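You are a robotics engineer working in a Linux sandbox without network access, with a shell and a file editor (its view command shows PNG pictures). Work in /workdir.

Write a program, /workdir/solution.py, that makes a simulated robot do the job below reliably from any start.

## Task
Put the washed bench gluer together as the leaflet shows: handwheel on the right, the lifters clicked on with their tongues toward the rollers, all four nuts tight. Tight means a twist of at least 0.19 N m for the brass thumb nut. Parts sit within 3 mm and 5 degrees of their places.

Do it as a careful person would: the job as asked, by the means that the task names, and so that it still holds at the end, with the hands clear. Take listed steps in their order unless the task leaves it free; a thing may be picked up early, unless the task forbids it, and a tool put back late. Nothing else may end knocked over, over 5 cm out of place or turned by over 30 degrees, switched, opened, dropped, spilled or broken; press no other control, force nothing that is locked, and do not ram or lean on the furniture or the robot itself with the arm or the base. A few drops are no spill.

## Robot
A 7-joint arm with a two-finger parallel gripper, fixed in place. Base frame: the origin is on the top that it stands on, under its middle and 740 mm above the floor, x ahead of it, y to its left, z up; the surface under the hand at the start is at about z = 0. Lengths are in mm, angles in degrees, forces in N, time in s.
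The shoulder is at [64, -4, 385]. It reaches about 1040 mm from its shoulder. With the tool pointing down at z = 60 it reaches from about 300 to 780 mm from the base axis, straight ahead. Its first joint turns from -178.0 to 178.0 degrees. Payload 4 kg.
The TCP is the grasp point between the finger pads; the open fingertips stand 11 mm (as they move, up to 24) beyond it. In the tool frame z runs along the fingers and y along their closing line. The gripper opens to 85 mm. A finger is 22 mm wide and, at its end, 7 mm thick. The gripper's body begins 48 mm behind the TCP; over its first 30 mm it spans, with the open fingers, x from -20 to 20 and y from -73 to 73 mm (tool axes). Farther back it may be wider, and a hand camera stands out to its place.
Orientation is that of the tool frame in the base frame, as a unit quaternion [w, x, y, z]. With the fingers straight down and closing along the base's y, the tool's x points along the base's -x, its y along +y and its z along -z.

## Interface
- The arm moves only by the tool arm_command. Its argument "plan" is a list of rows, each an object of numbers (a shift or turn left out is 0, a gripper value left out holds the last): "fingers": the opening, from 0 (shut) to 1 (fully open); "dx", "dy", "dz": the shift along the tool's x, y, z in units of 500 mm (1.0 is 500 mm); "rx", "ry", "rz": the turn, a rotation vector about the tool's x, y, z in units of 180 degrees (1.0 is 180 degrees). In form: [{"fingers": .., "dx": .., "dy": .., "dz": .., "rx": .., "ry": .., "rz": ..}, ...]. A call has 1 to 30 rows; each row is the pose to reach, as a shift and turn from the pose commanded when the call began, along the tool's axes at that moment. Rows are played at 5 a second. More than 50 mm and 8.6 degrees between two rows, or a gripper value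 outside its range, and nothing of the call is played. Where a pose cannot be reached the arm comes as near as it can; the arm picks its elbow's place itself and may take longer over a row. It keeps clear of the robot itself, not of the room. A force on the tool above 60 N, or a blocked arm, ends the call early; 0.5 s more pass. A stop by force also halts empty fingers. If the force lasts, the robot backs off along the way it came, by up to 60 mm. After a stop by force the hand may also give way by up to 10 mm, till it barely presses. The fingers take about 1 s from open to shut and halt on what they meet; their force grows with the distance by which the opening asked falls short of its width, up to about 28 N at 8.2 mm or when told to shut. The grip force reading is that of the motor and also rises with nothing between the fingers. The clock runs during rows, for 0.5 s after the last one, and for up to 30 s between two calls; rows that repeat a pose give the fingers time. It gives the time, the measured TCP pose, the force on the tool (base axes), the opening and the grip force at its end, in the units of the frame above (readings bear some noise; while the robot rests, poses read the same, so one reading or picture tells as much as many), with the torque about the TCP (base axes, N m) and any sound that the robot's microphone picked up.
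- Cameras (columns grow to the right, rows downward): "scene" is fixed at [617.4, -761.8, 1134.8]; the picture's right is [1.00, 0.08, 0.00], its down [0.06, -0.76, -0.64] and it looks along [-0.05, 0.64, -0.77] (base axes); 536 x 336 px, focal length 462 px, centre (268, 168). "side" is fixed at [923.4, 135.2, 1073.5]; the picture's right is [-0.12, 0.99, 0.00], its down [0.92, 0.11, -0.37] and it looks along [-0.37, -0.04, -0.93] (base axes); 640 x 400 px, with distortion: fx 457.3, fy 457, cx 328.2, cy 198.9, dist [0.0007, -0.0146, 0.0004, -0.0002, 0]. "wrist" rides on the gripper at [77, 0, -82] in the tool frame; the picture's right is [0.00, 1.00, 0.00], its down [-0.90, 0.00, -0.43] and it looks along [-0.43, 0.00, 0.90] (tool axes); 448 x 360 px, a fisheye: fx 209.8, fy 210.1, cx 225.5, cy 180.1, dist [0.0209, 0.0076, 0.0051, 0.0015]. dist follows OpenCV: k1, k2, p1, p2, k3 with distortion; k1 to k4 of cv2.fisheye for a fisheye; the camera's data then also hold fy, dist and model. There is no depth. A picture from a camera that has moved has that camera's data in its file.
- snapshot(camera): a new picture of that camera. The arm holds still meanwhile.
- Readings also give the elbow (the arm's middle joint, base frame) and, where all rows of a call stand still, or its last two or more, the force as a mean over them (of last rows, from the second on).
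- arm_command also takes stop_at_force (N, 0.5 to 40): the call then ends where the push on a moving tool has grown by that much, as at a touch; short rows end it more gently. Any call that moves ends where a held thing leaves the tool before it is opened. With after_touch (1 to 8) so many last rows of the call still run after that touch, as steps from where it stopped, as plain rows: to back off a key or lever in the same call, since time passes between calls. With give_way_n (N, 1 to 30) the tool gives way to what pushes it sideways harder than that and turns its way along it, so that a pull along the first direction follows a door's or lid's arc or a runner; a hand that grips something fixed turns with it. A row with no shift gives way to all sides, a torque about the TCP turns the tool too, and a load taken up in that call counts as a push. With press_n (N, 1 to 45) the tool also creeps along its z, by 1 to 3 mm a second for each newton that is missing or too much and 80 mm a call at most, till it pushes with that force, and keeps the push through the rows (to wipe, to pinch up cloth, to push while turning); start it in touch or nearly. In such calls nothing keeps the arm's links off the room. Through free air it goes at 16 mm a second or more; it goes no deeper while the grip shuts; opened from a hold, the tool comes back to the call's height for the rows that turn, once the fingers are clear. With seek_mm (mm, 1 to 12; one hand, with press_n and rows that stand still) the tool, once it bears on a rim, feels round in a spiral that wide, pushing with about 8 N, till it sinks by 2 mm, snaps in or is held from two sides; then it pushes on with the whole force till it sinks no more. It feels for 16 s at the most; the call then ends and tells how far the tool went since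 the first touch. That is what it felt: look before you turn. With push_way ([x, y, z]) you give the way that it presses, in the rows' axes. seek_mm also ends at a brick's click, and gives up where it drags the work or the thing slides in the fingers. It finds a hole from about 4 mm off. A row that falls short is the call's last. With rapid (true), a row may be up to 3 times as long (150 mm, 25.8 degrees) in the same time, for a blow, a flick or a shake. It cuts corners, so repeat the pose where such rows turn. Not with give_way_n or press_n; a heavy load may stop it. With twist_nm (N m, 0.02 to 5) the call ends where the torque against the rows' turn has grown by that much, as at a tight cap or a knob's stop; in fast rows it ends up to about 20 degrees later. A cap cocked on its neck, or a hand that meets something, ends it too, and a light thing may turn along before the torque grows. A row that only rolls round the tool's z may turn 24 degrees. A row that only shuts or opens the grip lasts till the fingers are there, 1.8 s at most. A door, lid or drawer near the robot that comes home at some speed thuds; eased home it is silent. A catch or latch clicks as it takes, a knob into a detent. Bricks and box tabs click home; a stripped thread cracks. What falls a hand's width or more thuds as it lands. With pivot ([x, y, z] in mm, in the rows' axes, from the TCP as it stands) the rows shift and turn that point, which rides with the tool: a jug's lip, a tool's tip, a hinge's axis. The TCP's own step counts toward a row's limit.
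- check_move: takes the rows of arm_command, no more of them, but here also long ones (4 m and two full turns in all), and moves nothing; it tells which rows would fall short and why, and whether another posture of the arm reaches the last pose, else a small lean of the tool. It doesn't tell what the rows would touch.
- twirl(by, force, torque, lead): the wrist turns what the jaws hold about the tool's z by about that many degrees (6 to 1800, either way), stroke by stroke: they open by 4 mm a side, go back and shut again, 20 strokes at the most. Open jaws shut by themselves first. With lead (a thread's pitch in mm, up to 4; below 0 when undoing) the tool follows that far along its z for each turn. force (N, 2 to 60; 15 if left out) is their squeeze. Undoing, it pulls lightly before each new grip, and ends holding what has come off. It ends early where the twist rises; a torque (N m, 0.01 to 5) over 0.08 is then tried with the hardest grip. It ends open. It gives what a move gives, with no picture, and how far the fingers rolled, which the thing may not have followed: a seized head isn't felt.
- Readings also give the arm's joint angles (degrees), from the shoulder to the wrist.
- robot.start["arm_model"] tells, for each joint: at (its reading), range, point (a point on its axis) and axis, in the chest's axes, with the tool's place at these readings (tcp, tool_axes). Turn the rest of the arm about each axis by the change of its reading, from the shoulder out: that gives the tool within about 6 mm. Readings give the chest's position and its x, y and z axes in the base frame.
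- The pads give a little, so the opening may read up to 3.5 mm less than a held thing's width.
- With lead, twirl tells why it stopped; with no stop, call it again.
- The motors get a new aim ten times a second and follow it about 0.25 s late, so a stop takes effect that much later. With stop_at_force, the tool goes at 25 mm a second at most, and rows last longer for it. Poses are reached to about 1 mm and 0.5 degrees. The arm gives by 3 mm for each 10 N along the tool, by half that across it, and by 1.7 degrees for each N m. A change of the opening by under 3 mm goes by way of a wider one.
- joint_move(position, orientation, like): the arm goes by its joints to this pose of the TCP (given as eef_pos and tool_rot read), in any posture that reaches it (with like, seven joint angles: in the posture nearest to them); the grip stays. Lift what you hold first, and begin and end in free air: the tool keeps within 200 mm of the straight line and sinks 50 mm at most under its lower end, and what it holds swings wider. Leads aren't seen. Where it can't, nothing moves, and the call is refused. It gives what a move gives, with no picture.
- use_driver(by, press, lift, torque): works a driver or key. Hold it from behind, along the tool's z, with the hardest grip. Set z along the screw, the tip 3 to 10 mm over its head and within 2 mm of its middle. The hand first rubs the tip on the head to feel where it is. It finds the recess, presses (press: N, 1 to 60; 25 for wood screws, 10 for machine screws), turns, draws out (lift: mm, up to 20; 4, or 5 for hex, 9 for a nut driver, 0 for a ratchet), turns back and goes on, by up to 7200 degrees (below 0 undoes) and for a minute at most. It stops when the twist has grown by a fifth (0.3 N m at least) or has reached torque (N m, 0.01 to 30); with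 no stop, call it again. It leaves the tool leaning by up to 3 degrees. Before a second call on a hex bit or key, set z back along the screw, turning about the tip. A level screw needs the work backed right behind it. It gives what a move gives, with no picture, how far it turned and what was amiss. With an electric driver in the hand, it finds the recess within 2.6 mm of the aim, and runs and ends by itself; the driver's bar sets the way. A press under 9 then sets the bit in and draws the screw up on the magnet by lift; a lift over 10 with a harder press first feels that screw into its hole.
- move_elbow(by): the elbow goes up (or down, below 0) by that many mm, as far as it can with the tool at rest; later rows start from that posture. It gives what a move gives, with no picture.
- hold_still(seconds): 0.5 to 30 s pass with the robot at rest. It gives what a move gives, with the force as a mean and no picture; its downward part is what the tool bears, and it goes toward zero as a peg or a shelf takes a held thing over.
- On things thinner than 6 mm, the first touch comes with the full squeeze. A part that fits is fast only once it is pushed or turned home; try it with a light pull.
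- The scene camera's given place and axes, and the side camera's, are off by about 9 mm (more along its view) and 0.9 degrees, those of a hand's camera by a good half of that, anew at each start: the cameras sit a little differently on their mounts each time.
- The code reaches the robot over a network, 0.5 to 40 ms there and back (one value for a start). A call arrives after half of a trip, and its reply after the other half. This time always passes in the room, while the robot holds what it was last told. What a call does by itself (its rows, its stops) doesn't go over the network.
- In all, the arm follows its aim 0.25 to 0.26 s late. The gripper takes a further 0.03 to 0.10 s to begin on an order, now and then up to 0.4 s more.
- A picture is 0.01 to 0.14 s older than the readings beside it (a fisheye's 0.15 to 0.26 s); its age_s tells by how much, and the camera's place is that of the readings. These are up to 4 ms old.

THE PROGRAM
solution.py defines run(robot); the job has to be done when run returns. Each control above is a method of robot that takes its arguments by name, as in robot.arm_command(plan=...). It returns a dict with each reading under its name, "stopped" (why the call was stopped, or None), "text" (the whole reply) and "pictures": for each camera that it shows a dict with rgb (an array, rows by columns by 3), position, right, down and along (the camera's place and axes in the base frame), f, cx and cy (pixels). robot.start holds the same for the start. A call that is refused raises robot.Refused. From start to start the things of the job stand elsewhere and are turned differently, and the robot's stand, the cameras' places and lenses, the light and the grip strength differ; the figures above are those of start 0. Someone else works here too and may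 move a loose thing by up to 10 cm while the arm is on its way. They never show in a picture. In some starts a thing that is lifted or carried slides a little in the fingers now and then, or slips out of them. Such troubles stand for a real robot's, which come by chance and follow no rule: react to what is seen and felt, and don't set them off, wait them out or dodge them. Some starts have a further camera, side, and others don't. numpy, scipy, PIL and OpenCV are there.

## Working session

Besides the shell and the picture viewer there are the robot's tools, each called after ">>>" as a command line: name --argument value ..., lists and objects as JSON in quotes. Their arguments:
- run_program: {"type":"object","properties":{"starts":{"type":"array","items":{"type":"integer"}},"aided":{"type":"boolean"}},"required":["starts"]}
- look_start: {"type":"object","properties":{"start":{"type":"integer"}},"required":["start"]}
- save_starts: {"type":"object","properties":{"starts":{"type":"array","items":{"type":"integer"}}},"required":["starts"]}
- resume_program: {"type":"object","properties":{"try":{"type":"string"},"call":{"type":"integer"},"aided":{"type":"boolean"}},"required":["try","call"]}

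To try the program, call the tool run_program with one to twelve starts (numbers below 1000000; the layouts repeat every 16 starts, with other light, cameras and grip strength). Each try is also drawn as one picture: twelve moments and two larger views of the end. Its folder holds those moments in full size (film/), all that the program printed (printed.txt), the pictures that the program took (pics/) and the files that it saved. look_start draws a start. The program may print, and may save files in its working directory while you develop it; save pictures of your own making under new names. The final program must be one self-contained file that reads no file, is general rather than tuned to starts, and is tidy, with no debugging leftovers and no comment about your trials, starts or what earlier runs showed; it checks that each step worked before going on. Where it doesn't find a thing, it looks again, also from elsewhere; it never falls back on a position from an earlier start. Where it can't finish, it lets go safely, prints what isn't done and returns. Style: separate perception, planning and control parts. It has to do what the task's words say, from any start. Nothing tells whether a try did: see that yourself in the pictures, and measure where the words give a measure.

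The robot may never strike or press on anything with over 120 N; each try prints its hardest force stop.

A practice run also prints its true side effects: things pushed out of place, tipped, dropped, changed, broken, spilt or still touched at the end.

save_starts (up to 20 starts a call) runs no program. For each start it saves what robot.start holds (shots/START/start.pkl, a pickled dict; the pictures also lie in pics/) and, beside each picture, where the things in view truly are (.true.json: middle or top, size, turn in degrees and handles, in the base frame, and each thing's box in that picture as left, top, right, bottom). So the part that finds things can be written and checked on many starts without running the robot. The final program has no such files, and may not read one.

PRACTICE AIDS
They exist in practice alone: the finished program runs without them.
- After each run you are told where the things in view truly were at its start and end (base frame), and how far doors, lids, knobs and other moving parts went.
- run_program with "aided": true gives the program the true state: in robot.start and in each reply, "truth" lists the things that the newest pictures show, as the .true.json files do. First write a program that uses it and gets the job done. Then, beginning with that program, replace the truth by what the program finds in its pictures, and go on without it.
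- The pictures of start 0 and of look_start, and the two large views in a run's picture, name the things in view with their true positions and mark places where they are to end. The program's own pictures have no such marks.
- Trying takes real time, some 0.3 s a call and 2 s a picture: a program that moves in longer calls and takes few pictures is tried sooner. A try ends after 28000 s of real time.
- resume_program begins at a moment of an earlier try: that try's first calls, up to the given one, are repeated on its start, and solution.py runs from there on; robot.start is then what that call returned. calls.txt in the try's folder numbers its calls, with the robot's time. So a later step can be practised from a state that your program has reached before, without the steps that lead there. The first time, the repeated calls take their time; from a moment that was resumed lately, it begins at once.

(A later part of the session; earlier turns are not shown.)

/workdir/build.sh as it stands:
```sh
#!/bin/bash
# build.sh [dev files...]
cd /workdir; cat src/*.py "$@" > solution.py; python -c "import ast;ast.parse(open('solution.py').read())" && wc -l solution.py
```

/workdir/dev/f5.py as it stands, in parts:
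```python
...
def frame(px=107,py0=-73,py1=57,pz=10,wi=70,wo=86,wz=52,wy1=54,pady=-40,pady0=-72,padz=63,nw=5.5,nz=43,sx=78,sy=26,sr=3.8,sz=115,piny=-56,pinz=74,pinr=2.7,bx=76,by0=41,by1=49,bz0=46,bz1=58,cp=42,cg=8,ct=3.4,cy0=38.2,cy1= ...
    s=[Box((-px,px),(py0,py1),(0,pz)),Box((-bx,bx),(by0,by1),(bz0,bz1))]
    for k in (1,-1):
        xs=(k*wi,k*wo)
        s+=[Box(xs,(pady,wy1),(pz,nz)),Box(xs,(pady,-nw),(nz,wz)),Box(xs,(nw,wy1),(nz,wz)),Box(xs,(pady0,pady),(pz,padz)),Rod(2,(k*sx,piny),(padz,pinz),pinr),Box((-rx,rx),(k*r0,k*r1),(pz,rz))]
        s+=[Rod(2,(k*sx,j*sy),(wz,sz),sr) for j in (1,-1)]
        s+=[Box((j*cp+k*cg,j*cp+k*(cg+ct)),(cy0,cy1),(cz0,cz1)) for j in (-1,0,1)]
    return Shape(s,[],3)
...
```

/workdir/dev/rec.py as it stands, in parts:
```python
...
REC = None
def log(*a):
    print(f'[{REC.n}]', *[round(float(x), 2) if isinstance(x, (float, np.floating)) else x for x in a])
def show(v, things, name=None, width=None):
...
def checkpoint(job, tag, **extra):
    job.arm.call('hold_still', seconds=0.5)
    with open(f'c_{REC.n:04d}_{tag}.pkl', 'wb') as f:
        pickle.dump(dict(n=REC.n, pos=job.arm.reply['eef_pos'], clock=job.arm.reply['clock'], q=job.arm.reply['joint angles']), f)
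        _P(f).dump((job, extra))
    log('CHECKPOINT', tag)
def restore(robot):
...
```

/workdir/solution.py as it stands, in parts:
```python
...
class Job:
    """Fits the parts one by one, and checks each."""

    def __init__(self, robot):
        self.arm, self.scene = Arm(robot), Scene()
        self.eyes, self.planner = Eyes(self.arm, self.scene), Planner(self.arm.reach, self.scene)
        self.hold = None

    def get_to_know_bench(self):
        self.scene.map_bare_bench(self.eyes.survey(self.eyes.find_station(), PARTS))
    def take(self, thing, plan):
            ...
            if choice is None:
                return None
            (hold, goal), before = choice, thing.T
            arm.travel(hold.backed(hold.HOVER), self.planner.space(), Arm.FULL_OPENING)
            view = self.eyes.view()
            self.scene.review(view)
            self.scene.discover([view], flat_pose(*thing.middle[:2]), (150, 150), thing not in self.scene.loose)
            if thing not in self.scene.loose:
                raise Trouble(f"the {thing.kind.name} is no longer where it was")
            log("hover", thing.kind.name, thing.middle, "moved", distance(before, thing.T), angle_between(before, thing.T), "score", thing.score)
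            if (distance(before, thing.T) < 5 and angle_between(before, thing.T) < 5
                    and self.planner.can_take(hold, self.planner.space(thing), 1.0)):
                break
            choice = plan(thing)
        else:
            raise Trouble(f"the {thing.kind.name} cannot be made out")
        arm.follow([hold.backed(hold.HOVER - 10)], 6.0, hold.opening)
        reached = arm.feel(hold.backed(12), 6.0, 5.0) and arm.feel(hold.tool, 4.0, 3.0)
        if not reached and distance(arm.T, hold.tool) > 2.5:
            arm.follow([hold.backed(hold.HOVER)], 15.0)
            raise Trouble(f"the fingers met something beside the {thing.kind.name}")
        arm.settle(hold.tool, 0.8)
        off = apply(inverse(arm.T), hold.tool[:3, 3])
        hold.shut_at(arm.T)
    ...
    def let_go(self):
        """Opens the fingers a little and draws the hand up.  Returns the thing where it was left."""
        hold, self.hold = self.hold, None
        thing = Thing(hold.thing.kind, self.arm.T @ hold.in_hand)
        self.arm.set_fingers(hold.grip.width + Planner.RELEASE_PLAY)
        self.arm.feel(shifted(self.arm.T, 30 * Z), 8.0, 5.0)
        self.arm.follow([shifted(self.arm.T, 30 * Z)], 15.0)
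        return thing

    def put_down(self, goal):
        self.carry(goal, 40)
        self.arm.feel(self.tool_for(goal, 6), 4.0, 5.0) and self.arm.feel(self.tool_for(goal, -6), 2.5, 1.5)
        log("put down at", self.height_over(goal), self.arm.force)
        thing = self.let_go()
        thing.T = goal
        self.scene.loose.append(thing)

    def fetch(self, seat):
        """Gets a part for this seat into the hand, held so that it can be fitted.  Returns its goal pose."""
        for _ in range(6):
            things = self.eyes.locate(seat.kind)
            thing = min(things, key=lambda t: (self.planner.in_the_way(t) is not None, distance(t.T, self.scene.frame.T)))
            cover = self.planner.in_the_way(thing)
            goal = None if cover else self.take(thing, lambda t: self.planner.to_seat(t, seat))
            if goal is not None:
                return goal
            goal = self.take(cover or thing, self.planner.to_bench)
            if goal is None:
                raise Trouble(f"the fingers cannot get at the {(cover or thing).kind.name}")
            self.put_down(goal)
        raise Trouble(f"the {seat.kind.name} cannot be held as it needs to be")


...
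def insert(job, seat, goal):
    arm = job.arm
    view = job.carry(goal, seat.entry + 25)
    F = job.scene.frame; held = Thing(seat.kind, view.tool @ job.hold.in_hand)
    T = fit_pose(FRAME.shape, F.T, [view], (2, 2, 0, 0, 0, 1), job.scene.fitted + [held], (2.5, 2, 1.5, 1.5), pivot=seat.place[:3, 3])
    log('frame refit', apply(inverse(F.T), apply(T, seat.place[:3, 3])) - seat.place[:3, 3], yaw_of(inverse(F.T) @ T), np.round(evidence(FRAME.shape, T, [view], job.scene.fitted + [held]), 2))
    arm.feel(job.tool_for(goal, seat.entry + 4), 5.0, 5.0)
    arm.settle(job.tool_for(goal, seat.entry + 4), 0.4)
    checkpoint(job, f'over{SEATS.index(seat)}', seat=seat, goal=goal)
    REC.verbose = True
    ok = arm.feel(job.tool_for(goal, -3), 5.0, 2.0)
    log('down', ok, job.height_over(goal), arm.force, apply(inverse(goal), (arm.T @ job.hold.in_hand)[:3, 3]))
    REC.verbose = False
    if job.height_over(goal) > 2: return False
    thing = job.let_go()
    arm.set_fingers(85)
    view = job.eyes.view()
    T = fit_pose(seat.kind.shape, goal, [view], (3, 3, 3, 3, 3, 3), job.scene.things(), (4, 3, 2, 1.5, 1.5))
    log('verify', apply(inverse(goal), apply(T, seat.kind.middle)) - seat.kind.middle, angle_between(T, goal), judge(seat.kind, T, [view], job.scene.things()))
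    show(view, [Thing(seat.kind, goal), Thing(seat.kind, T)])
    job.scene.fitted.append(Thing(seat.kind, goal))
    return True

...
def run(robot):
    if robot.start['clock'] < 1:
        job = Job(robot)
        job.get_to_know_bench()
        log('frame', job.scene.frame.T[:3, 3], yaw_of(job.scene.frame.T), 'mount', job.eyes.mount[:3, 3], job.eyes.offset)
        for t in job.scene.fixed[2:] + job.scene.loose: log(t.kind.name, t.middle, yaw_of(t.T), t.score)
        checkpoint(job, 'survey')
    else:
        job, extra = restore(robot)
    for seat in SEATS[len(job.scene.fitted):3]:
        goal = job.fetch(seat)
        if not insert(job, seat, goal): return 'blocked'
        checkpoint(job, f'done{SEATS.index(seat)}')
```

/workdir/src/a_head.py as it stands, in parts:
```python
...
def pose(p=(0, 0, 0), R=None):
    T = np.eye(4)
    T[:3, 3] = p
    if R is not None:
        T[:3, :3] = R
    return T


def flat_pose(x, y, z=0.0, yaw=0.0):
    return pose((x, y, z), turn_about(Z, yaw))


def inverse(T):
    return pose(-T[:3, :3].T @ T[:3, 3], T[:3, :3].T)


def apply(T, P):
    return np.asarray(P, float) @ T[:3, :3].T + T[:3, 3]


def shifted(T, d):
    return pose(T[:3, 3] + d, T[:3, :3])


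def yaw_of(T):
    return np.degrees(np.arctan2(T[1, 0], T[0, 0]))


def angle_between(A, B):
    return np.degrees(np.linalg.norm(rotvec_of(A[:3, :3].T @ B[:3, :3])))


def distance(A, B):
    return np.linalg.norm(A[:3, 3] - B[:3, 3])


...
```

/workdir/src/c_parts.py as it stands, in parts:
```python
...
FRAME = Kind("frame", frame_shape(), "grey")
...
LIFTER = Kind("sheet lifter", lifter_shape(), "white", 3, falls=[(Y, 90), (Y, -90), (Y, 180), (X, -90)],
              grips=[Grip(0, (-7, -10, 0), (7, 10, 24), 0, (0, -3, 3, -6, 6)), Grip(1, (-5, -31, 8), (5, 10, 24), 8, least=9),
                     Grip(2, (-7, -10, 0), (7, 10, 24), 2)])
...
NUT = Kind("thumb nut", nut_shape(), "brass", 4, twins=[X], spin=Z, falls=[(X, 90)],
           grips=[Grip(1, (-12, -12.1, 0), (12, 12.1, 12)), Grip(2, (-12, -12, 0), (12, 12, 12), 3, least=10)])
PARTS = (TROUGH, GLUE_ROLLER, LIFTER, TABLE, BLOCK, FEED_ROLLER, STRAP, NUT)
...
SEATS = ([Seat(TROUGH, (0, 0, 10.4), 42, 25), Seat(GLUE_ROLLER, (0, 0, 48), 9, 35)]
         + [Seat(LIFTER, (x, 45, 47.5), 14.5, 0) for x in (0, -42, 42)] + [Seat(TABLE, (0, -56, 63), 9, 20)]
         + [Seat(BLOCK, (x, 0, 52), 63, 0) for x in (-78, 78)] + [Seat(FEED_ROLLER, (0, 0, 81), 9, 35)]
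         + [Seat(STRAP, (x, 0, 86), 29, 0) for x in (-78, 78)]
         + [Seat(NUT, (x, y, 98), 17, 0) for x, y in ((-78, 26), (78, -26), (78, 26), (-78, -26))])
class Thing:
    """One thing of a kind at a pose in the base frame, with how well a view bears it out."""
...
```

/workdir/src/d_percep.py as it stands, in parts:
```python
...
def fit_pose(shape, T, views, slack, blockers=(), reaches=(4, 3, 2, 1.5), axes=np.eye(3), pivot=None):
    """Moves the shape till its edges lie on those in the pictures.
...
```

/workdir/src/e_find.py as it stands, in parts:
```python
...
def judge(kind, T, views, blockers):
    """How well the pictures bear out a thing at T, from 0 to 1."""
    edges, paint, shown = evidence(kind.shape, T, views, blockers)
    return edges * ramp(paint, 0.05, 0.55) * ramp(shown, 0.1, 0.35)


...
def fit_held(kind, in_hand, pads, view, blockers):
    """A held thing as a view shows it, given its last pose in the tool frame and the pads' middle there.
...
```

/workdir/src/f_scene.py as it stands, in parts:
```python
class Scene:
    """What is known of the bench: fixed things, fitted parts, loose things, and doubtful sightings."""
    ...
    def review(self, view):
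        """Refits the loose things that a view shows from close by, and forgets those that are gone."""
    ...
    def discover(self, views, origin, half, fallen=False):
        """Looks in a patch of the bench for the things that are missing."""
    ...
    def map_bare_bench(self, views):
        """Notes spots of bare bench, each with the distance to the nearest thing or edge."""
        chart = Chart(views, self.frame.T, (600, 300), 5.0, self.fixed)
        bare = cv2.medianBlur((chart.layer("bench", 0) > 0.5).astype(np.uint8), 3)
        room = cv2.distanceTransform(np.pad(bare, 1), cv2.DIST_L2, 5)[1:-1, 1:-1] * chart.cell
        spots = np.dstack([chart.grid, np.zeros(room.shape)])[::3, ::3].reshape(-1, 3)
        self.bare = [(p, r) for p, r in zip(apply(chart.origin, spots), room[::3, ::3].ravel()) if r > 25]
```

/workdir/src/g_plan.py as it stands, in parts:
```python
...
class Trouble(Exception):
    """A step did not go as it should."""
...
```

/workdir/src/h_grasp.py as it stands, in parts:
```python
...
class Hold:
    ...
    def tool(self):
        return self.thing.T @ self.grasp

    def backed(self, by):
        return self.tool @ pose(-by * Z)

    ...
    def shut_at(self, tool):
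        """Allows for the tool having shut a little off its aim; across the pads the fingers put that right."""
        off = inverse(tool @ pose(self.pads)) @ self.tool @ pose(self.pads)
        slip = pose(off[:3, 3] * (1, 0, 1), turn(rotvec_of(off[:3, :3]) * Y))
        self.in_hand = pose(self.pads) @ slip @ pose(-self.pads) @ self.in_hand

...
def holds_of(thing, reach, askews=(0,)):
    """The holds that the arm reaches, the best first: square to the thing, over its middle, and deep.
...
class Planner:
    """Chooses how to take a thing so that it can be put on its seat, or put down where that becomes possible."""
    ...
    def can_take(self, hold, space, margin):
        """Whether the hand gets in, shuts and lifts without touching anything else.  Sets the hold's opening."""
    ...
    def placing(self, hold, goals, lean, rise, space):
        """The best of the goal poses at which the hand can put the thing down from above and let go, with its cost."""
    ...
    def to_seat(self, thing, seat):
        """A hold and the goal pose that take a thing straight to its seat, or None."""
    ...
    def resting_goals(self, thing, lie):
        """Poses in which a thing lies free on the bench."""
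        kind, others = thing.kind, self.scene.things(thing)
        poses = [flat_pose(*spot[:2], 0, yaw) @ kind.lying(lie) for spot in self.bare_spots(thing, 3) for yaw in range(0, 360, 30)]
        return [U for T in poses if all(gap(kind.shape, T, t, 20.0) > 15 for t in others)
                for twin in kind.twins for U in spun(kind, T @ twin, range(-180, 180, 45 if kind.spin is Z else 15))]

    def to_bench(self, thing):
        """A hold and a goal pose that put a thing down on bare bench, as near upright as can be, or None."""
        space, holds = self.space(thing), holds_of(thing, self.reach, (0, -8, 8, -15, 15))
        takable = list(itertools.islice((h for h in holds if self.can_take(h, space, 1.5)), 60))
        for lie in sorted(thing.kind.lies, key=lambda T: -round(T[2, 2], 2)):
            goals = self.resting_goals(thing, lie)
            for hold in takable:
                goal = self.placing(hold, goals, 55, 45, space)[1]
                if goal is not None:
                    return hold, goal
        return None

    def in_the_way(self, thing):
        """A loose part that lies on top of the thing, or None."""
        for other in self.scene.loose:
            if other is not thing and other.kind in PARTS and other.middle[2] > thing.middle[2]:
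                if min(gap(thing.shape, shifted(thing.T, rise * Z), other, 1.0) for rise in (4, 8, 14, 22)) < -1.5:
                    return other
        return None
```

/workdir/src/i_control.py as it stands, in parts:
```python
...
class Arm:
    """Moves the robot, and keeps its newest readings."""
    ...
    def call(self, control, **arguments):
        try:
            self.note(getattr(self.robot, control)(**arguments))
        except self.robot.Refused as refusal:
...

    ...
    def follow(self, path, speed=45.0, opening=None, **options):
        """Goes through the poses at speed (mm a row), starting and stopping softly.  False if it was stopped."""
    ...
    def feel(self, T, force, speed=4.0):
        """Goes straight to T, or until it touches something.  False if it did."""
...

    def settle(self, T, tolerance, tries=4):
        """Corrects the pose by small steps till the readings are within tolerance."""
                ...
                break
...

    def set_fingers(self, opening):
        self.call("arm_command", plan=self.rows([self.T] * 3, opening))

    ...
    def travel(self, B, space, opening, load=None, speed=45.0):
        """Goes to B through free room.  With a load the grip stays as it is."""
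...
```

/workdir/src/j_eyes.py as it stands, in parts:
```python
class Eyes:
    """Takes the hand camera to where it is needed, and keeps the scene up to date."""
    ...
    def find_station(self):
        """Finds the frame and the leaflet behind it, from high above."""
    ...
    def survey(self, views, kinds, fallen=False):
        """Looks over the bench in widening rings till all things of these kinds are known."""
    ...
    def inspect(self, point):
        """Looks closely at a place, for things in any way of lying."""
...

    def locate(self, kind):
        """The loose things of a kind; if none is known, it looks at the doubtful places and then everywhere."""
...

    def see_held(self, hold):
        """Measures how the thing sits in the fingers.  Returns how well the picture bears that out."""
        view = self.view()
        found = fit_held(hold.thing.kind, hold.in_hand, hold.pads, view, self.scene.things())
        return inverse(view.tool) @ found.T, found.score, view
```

>>> run_program --starts '[1]'

```text
start 1: the program ran to its end; ended at 242 s after 169 calls; force stops 0; side effects: none; picture: runs/015_start1/film.png
truly, at the start (base frame, mm): glue trough middle [676.0, 454.0, 14.0], turned -89.0 degrees; brass glue roller middle [609.0, 296.0, 25.0], turned 63.0 degrees; rubber feed roller middle [581.0, 229.0, 24.0], turned 63.0 degrees; blue bearing block middle [510.0, 414.0, 17.0], turned 113.0 degrees; black top strap middle [170.0, 335.0, 6.0], turned 44.0 degrees; blue bearing block middle [-72.0, 358.0, 17.0], turned 25.0 degrees; black top strap middle [0.0, 330.0, 6.0], turned -26.0 degrees; feed table middle [309.0, 221.0, 15.0], turned -168.0 degrees; brass thumb nut middle [341.0, 429.0, 6.0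], turned 90.0 degrees; brass thumb nut middle [194.0, 439.0, 6.0], turned 1.0 degrees; brass thumb nut middle [97.0, 427.0, 6.0], turned 109.0 degrees; brass thumb nut middle [59.0, 365.0, 6.0], turned 121.0 degrees; white sheet lifter middle [402.0, 430.0, 12.0], turned 59.0 degrees; white sheet lifter middle [453.0, 475.0, 12.0], turned -80.0 degrees; white sheet lifter middle [270.0, 473.0, 12.0], turned 171.0 degrees; feed table rest middle [110.0, 225.0, 6.0], turned -180.0 degrees
truly, at the end (base frame, mm): glue trough middle [365.0, 310.0, 24.0], turned -180.0 degrees; brass glue roller middle [359.0, 310.0, 48.0], turned 90.0 degrees; rubber feed roller middle [580.0, 228.0, 24.0], turned 63.0 degrees; blue bearing block middle [510.0, 414.0, 17.0], turned 113.0 degrees; black top strap middle [170.0, 335.0, 6.0], turned 44.0 degrees; blue bearing block middle [-72.0, 358.0, 17.0], turned 25.0 degrees; black top strap middle [0.0, 330.0, 6.0], turned -26.0 degrees; feed table middle [309.0, 221.0, 15.0], turned -168.0 degrees; brass thumb nut middle [341.0, 429.0, 6.0], turned 90.0 degrees; brass thumb nut middle [194.0, 439.0, 6.0], turned 1.0 degrees; brass thumb nut middle [97.0, 427.0, 6.0], turned 109.0 degrees; brass thumb nut middle [59.0, 365.0, 6.0], turned 121.0 degrees; white sheet lifter middle [405.0, 495.0, 12.0], turned 94.0 degrees; white sheet lifter middle [453.0, 475.0, 12.0], turned -80.0 degrees; white sheet lifter middle [270.0, 473.0, 12.0], turned 171.0 degrees; leaflet middle [398.0, 29.0, 133.0], turned 178.0 degrees
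ok real 201 calls 169
```

```bash
cd /workdir && cat $(ls -d runs/* | tail -1)/log.txt | cut -c1-330
```

```text
[69] frame [364.85 309.85   0.02] -179.6 mount [ 2.94 -4.46  2.7 ] [-0.36  1.34  0.05]
[69] leaflet [404.51  27.42 132.52] 178.31 0.66
[69] feed table [308.87 220.49  14.72] -167.8 0.76
[69] glue roller [613.77 293.31  24.25] 152.9 0.74
[69] feed roller [581.49 228.96  24.07] -27.19 0.77
[69] glue trough [675.85 454.02  14.14] -89.12 0.8
[69] roller rest [597.36 261.57  13.83] -27.1 0.74
[69] bearing block [509.48 414.83  16.83] -66.79 0.85
[69] sheet lifter [451.46 475.18  11.95] -80.15 0.8
[69] sheet lifter [401.35 430.29  12.05] 58.47 0.77
[69] sheet lifter [269.02 472.43  11.97] 170.96 0.76
[69] thumb nut [340.39 429.12   6.05] -179.6 0.92
[69] thumb nut [193.09 437.67   5.95] -179.6 0.89
[69] thumb nut [ 59.01 363.55   6.09] -179.6 0.87
[69] thumb nut [ 96.18 426.06   6.07] -179.6 0.85
[69] top strap [170.33 334.95   5.89] -136.1 0.86
[69] top strap [ -0.64 328.45   6.08] -25.36 0.86
[69] bearing block [-72.6  357.07  16.98] -153.97 0.85
[70] CHECKPOINT survey
[74] hover glue trough [675.96 453.71  14.25] moved 0.38 0.17 score 0.89
[79] grip 3.0 2.0 off [-0.59  0.35  0.06] force [ 0.5 -0.3  1.8]
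[82]    fit 0.62 0.65 [0.08 0.   0.  ] [-0.  0. -0.]
[82]    fit 0.65 0.71 [-0.8  -0.    0.58] [ 0.    0.27 -0.  ]
[82] held 0.65 shift [0.08 0.   0.  ] turn [-0.  0. -0.] w 3.0 force [ 0.1 -0.7 -2. ]
[89]    fit 0.61 0.67 [-0.84  0.    0.  ] [-0. -0.  0.]
[89]    fit 0.67 0.69 [-1.65  0.    1.77] [-0.   -0.87  0.  ]
[89] held 0.67 shift [-0.84  0.    0.  ] turn [-0. -0.  0.] w 3.0 force [-1.1  0.2 -1.9]
[89] frame refit [-0.25  0.23  0.  ] -0.01 [0.8  1.   0.42]
[93] CHECKPOINT over0
   [94] arm_comm 13 {'stop_at_force': 5.0} t=131.7 p=[360.0, 336.4, 67.2] f=[-0.4, -0.5, -2.5] m=[0.05, 0.03, 0.02] w=3.0 q7=80 
   [95] arm_comm 13 {'stop_at_force': 5.0} t=135.1 p=[360.9, 336.6, 47.6] f=[0.9, -0.2, -2.1] m=[0.02, 0.0, -0.02] w=3.0 q7=77 stopped in row 13: TOUCHong as the tool got
[95] down False 0.45 [ 0.9 -0.2 -2.1] [-0.51  0.17  0.45]
[101] verify [ 0.31 -0.43  0.1 ] 0.76 0.9
[102] CHECKPOINT done0
[107] hover glue roller [613.39 293.05  24.43] moved 0.5 0.15 score 0.86
[112] grip 40.3 40.0 off [ 0.05 -0.09 -0.67] force [-0.1 -0.3  0.4]
[115]    fit 0.75 0.77 [ 0.48  0.   -0.  ] [ 0. -0. -0.]
[115]    fit 0.77 0.8 [ 0.38  0.   -0.31] [-0.    0.85 -0.  ]
[115] held 0.77 shift [ 0.48 -0.    0.  ] turn [ 0. -0. -0.] w 40.3 force [ 0.  -0.1 -3.9]
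[119]    fit 0.79 0.84 [-0.32 -0.   -0.  ] [-0.  0. -0.]
[119]    fit 0.84 0.86 [-0.21  0.   -0.1 ] [0.  0.8 0. ]
[119] held 0.84 shift [-0.32 -0.   -0.  ] turn [-0.  0. -0.] w 40.3 force [ 0.   0.9 -3.1]
[119] frame refit [ 0.03 -0.01  0.  ] 0.0 [0.84 0.97 0.37]
[125] CHECKPOINT over1
   [126] arm_comm 9 {'stop_at_force': 5.0} t=180.1 p=[361.9, 310.0, 62.5] f=[-0.7, 1.4, -3.2] m=[-0.02, -0.11, -0.01] w=39.4 q7=-29 stopped in row 9: TOUCHong as the tool got
[126] down False -0.49 [-0.7  1.4 -3.2] [ 0.79 -0.26 -0.49]
[132] verify [0.69 0.15 0.81] 0.88 0.85
[133] CHECKPOINT done1
[138] hover sheet lifter [401.99 429.91  12.06] moved 0.76 0.6 score 0.89
[146] grip 0.0 14.0 off [-0.46 -0.06 -0.23] force [-0.3  0.8 -0.3]
[149]    fit -0.03 0.0 [-0.01 -0.    0.  ] [ 0. -0. -0.]
[149]    fit 0.0 0.0 [-0.02 -0.   -0.03] [ 0.   -0.02 -0.  ]
[149] held 0.0 shift [-0.01 -0.   -0.  ] turn [ 0. -0. -0.] w 0.0 force [ 0.6 -0.3 -0.2]
[155]    fit -0.03 0.08 [ 1.6 -0.   0. ] [ 0.  0. -0.]
[155]    fit 0.08 0.09 [ 0.71 -0.    1.4 ] [ 0.    0.35 -0.  ]
[155] held 0.08 shift [ 1.6 -0.   0. ] turn [ 0.  0. -0.] w 0.0 force [-0.3 -0.1 -0.3]
[155] frame refit [ 0.45  0.04 -0.  ] 0.03 [0.8  0.97 0.46]
[161] CHECKPOINT over2
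   [162] arm_comm 11 {'stop_at_force': 5.0} t=232.3 p=[365.0, 263.1, 86.6] f=[-0.3, -0.3, 0.1] m=[0.01, 0.01, 0.02] w=0.0 q7=-98 
[162] down True -3.15 [-0.3 -0.3  0.1] [ 0.    1.22 -3.16]
[168] verify [1.04 0.14 0.07] 0.99 0.19
[169] CHECKPOINT done2
```

```bash
cd /workdir && python - <<'EOF'
p='src/h_grasp.py'; s=open(p).read()
i=s.index('    def to_bench('); j=s.index('    def in_the_way')
s=s[:i]+'''    def to_bench(self, thing, holds=None):
        """A hold and a goal pose that put a thing down on bare bench, as near upright as can be, or None."""
        space = self.space(thing)
        if holds is None:
            holds = holds_of(thing, self.reach, (0, -8, 8, -15, 15))
            holds = list(itertools.islice((h for h in holds if self.can_take(h, space, 1.5)), 60))
        for lie in sorted(thing.kind.lies, key=lambda T: -round(T[2, 2], 2)):
            goals = self.resting_goals(thing, lie)
            for hold in holds:
                goal = self.placing(hold, goals, 55, 45, space)[1]
                if goal is not None:
                    return hold, goal
        return None

'''+s[j:]
open(p,'w').write(s)
p='src/i_control.py'; s=open(p).read()
s=s.replace('''    def set_fingers(self''','''    def press(self, force, seek=None):
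        """Pushes straight down with a force; with seek it first feels round for the way in."""
        options = {"seek_mm": seek} if seek else {}
        self.call("arm_command", plan=[{}] * 3, press_n=force, push_way=(-self.T[2, :3]).tolist(), **options)

    def set_fingers(self''')
open(p,'w').write(s)
EOF
cat > src/k_job.py <<'EOF'


class Hand:
    """Takes things, carries them and puts them down, and knows what it holds."""

    def __init__(self, arm, eyes, planner):
        self.arm, self.eyes, self.planner, self.scene = arm, eyes, planner, eyes.scene
        self.hold = None

    @property
    def held_pose(self):
        return self.arm.T @ self.hold.in_hand

    def tool_for(self, goal, rise=0.0):
        return shifted(goal @ inverse(self.hold.in_hand), rise * Z)

    def height_over(self, goal):
        middle = self.hold.thing.kind.middle
        return (apply(self.held_pose, middle) - apply(goal, middle))[2]

    def grips(self, grip):
        return max(grip.width - 3.5, 1.0) < self.arm.opening < grip.width + 3.0

    def approach(self, thing, plan):
        """Hovers over a thing and plans anew till a close look bears the plan out.  Returns plan's hold and goal."""
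        choice = plan(thing)
        for _ in range(4):
            if choice is None:
                return None, None
            hold, before = choice[0], thing.T
            self.arm.travel(hold.backed(hold.HOVER), self.planner.space(), Arm.FULL_OPENING)
            view = self.eyes.view()
            self.scene.review(view)
            self.scene.discover([view], flat_pose(*thing.middle[:2]), (150, 150), thing not in self.scene.loose)
            if thing not in self.scene.loose:
                raise Trouble(f"the {thing.kind.name} is no longer where it was")
            log("hover", thing.kind.name, thing.middle, "moved", distance(before, thing.T), angle_between(before, thing.T), "score", thing.score)
            if (distance(before, thing.T) < 5 and angle_between(before, thing.T) < 5
                    and self.planner.can_take(hold, self.planner.space(thing), 1.0)):
                return choice
            choice = plan(thing)
        raise Trouble(f"the {thing.kind.name} cannot be made out")

    def take(self, hold):
        arm, thing = self.arm, hold.thing
        arm.follow([hold.backed(hold.HOVER - 10)], 6.0, hold.opening)
        if arm.feel(hold.backed(12), 6.0, 5.0):
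            arm.feel(hold.tool, 4.0, 3.0)
        if abs((inverse(hold.tool) @ arm.T)[2, 3]) < 2.5:
            arm.settle(hold.tool, 1.0, 2)
            hold.shut_at(arm.T)
            arm.set_fingers(0)
            log("grip", arm.opening, hold.grip.width, "off", apply(inverse(arm.T), hold.tool[:3, 3]), "force", arm.force)
            if self.grips(hold.grip):
                self.scene.loose.remove(thing)
                self.hold = hold
                arm.follow([shifted(arm.T, 45 * Z)], 8.0)
                return self.check()
            arm.set_fingers(hold.opening)
        arm.follow([hold.backed(hold.HOVER)], 12.0)
        self.eyes.inspect(thing.middle)
        raise Trouble(f"the fingers missed the {thing.kind.name}")

    def check(self):
        """Makes sure that the thing is still held, and measures how it sits in the fingers."""
        hold = self.hold
        view = self.eyes.view()
        found = fit_held(hold.thing.kind, hold.in_hand, hold.pads, view, self.scene.things())
        show(view, [Thing(hold.thing.kind, view.tool @ hold.in_hand), found])
        log("held", found.score, "w", self.arm.opening, "force", self.arm.force)
        if not self.grips(hold.grip) or found.score < 0.3:
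            raise Trouble(f"the {hold.thing.kind.name} is not in the fingers as it was taken")
        hold.in_hand = inverse(view.tool) @ found.T
        return view

    def carry(self, goal, rise):
        self.arm.travel(self.tool_for(goal, rise), self.planner.space(), self.hold.grip.width, self.hold.load, 30.0)
        return self.check()

    def let_go(self):
        """Opens the fingers a little and draws the hand up."""
        hold, self.hold = self.hold, None
        self.arm.set_fingers(hold.grip.width + Planner.RELEASE_PLAY)
        self.arm.feel(shifted(self.arm.T, 30 * Z), 8.0, 5.0)
        self.arm.follow([shifted(self.arm.T, 30 * Z)], 15.0)

    def put_down(self, goal):
        """Sets the thing down on the bench, by touch."""
        self.arm.travel(self.tool_for(goal, 40), self.planner.space(), self.hold.grip.width, self.hold.load, 30.0)
        if self.arm.feel(self.tool_for(goal, 10), 3.0, 4.0):
            self.arm.feel(self.tool_for(goal, -6), 2.5, 1.5)
        log("put down at", self.height_over(goal), self.arm.force)
        self.scene.loose.append(Thing(self.hold.thing.kind, goal))
        self.let_go()

    def empty(self):
        """After trouble: sets down what is held, or looks for it where it was lost."""
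        if self.hold is None:
            return
        self.arm.call("hold_still", seconds=0.5)
        thing, place = self.hold.thing, self.held_pose[:3, 3] * (1, 1, 0)
        self.arm.feel(shifted(self.arm.T, max(140 - self.held_pose[2, 3], 10) * Z), 15.0, 5.0)
        if self.arm.opening > 1.0:
            thing.T = self.held_pose
            choice = self.planner.to_bench(thing, [self.hold])
            if choice is None:
                raise Trouble(f"there is no room to put the {thing.kind.name} down")
            self.put_down(choice[1])
            place = choice[1][:3, 3]
        self.hold = None
        self.eyes.inspect(place)


class Job:
    """Fits the parts one by one, and checks each."""

    def __init__(self, robot):
        self.arm, self.scene = Arm(robot), Scene()
        self.eyes, self.planner = Eyes(self.arm, self.scene), Planner(self.arm.reach, self.scene)
        self.hand = Hand(self.arm, self.eyes, self.planner)

    def get_to_know_bench(self):
        self.scene.map_bare_bench(self.eyes.survey(self.eyes.find_station(), PARTS))

    def fetch(self, seat):
        """Gets a part for this seat into the hand, held so that it can be fitted.  Returns its goal pose."""
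        for _ in range(6):
            things = self.eyes.locate(seat.kind)
            thing = min(things, key=lambda t: (self.planner.in_the_way(t) is not None, distance(t.T, self.scene.frame.T)))
            cover = self.planner.in_the_way(thing)
            if not cover:
                hold, goal = self.hand.approach(thing, lambda t: self.planner.to_seat(t, seat))
                if hold:
                    self.hand.take(hold)
                    return goal
            hold, goal = self.hand.approach(cover or thing, self.planner.to_bench)
            if not hold:
                raise Trouble(f"the fingers cannot get at the {(cover or thing).kind.name}")
            self.hand.take(hold)
            self.hand.put_down(goal)
        raise Trouble(f"the {seat.kind.name} cannot be held as it needs to be")
EOF
python - <<'EOF'
p='/workdir/src/j_eyes.py'; s=open(p).read()
s=s[:s.index('\n    def see_held')]
open(p,'w').write(s)
EOF
cat > dev/e6.py <<'EOF'

def over(job, seat, goal):
    arm, hand = job.arm, job.hand
    view = hand.carry(goal, seat.entry + 25)
    F = job.scene.frame; held = Thing(seat.kind, view.tool @ hand.hold.in_hand)
    T = fit_pose(FRAME.shape, F.T, [view], (2, 2, 0, 0, 0, 1), job.scene.fitted + [held], (2.5, 2, 1.5, 1.5), pivot=seat.place[:3, 3])
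    log('frame refit', apply(inverse(F.T), apply(T, seat.place[:3, 3])) - seat.place[:3, 3], yaw_of(inverse(F.T) @ T))
    arm.feel(hand.tool_for(goal, seat.entry + 4), 5.0, 5.0)
    arm.settle(hand.tool_for(goal, seat.entry + 4), 0.5, 2)
    checkpoint(job, f'over{SEATS.index(seat)}', seat=seat, goal=goal)

def where(job, goal, tag):
    F = job.scene.frame.T; m = job.hand.hold.thing.kind.middle
    log(tag, (apply(job.hand.held_pose, m) - apply(goal, m)) @ F[:3, :3], 'ang', angle_between(job.hand.held_pose, goal), 'F', job.arm.force @ F[:3, :3])

def insert(job, seat, goal):
    arm, hand = job.arm, job.hand
    REC.verbose = True
    where(job, goal, 'start')
    ok = arm.feel(hand.tool_for(goal, -3), 5.0, 2.0)
    where(job, goal, 'down')
    if hand.height_over(goal) > 2:
        arm.press(15.0, 3.0)
        where(job, goal, 'seek')
    REC.verbose = False
    if hand.height_over(goal) > 2: return False
    if seat.kind is LIFTER:
        REC.verbose = True
        arm.feel(shifted(arm.T, 4 * Z), 3.0, 0.5); where(job, goal, 'pull')
        REC.verbose = False
    hand.let_go()
    arm.set_fingers(85)
    view = job.eyes.view()
    T = fit_pose(seat.kind.shape, goal, [view], (3, 3, 3, 3, 3, 3), job.scene.things(), (4, 3, 2, 1.5, 1.5))
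    log('verify', apply(inverse(goal), apply(T, seat.kind.middle)) - seat.kind.middle, angle_between(T, goal), judge(seat.kind, T, [view], job.scene.things()), judge(seat.kind, goal, [view], job.scene.things()))
    show(view, [Thing(seat.kind, goal), Thing(seat.kind, T)])
    job.scene.fitted.append(Thing(seat.kind, goal))
    return True

@dev
def run(robot):
    extra = {}
    if robot.start['clock'] < 1:
        job = Job(robot)
        job.get_to_know_bench()
        log('frame', job.scene.frame.T[:3, 3], yaw_of(job.scene.frame.T), 'mount', job.eyes.mount[:3, 3], job.eyes.offset)
        log([(t.kind.name.split()[-1], round(float(t.score), 2)) for t in job.scene.fixed[2:] + job.scene.loose])
        checkpoint(job, 'survey')
    else:
        job, extra = restore(robot)
        if not hasattr(job, 'hand'): job.hand = Hand(job.arm, job.eyes, job.planner)
    for seat in SEATS[len(job.scene.fitted):UPTO]:
        goal = extra.pop('goal', None)
        for attempt in range(3):
            try:
                if goal is None:
                    goal = job.fetch(seat); over(job, seat, goal)
                break
            except Trouble as e:
                log('TROUBLE', e); job.hand.empty(); goal = None
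        if seat.kind is NUT: return 'at nut'
        if not insert(job, seat, goal): return 'blocked'
        checkpoint(job, f'done{SEATS.index(seat)}')
UPTO = 12
EOF
./build.sh dev/rec.py dev/e6.py
```

```text
1740 solution.py
```

>>> resume_program --try "015_start1" --call 133

```text
start 1: the program ran to its end; ended at 705 s after 355 calls; force stops 0; side effects: gluer nut is still touched; picture: runs/016_start1/film.png
truly, at the start (base frame, mm): glue trough middle [676.0, 454.0, 14.0], turned -89.0 degrees; brass glue roller middle [609.0, 296.0, 25.0], turned 63.0 degrees; rubber feed roller middle [581.0, 229.0, 24.0], turned 63.0 degrees; blue bearing block middle [510.0, 414.0, 17.0], turned 113.0 degrees; black top strap middle [170.0, 335.0, 6.0], turned 44.0 degrees; blue bearing block middle [-72.0, 358.0, 17.0], turned 25.0 degrees; black top strap middle [0.0, 330.0, 6.0], turned -26.0 degrees; feed table middle [309.0, 221.0, 15.0], turned -168.0 degrees; brass thumb nut middle [341.0, 429.0, 6.0], turned 90.0 degrees; brass thumb nut middle [194.0, 439.0, 6.0], turned 1.0 degrees; brass thumb nut middle [97.0, 427.0, 6.0], turned 109.0 degrees; brass thumb nut middle [59.0, 365.0, 6.0], turned 121.0 degrees; white sheet lifter middle [402.0, 430.0, 12.0], turned 59.0 degrees; white sheet lifter middle [453.0, 475.0, 12.0], turned -80.0 degrees; white sheet lifter middle [270.0, 473.0, 12.0], turned 171.0 degrees; feed table rest middle [110.0, 225.0, 6.0], turned -180.0 degrees
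truly, at the end (base frame, mm): glue trough middle [365.0, 310.0, 24.0], turned -180.0 degrees; brass glue roller middle [359.0, 310.0, 48.0], turned 90.0 degrees; rubber feed roller middle [365.0, 310.0, 81.0], turned 90.0 degrees; blue bearing block middle [443.0, 310.0, 69.0], turned -180.0 degrees; black top strap middle [444.0, 310.0, 92.0], turned 0.0 degrees; blue bearing block middle [287.0, 309.0, 69.0], turned 1.0 degrees; black top strap middle [288.0, 309.0, 92.0], turned -180.0 degrees; feed table middle [365.0, 355.0, 73.0], turned -180.0 degrees; brass thumb nut middle [443.0, 283.0, 125.0], turned -58.0 degrees; brass thumb nut middle [194.0, 439.0, 6.0], turned 1.0 degrees; brass thumb nut middle [97.0, 427.0, 6.0], turned 109.0 degrees; brass thumb nut middle [59.0, 365.0, 6.0], turned 121.0 degrees; white sheet lifter middle [407.0, 276.0, 60.0], turned -180.0 degrees; white sheet lifter middle [323.0, 276.0, 61.0], turned -180.0 degrees; white sheet lifter middle [365.0, 275.0, 61.0], turned 180.0 degrees; roller rest middle [597.0, 261.0, 14.0], turned 153.0 degrees
at nut real 396 calls 488
```

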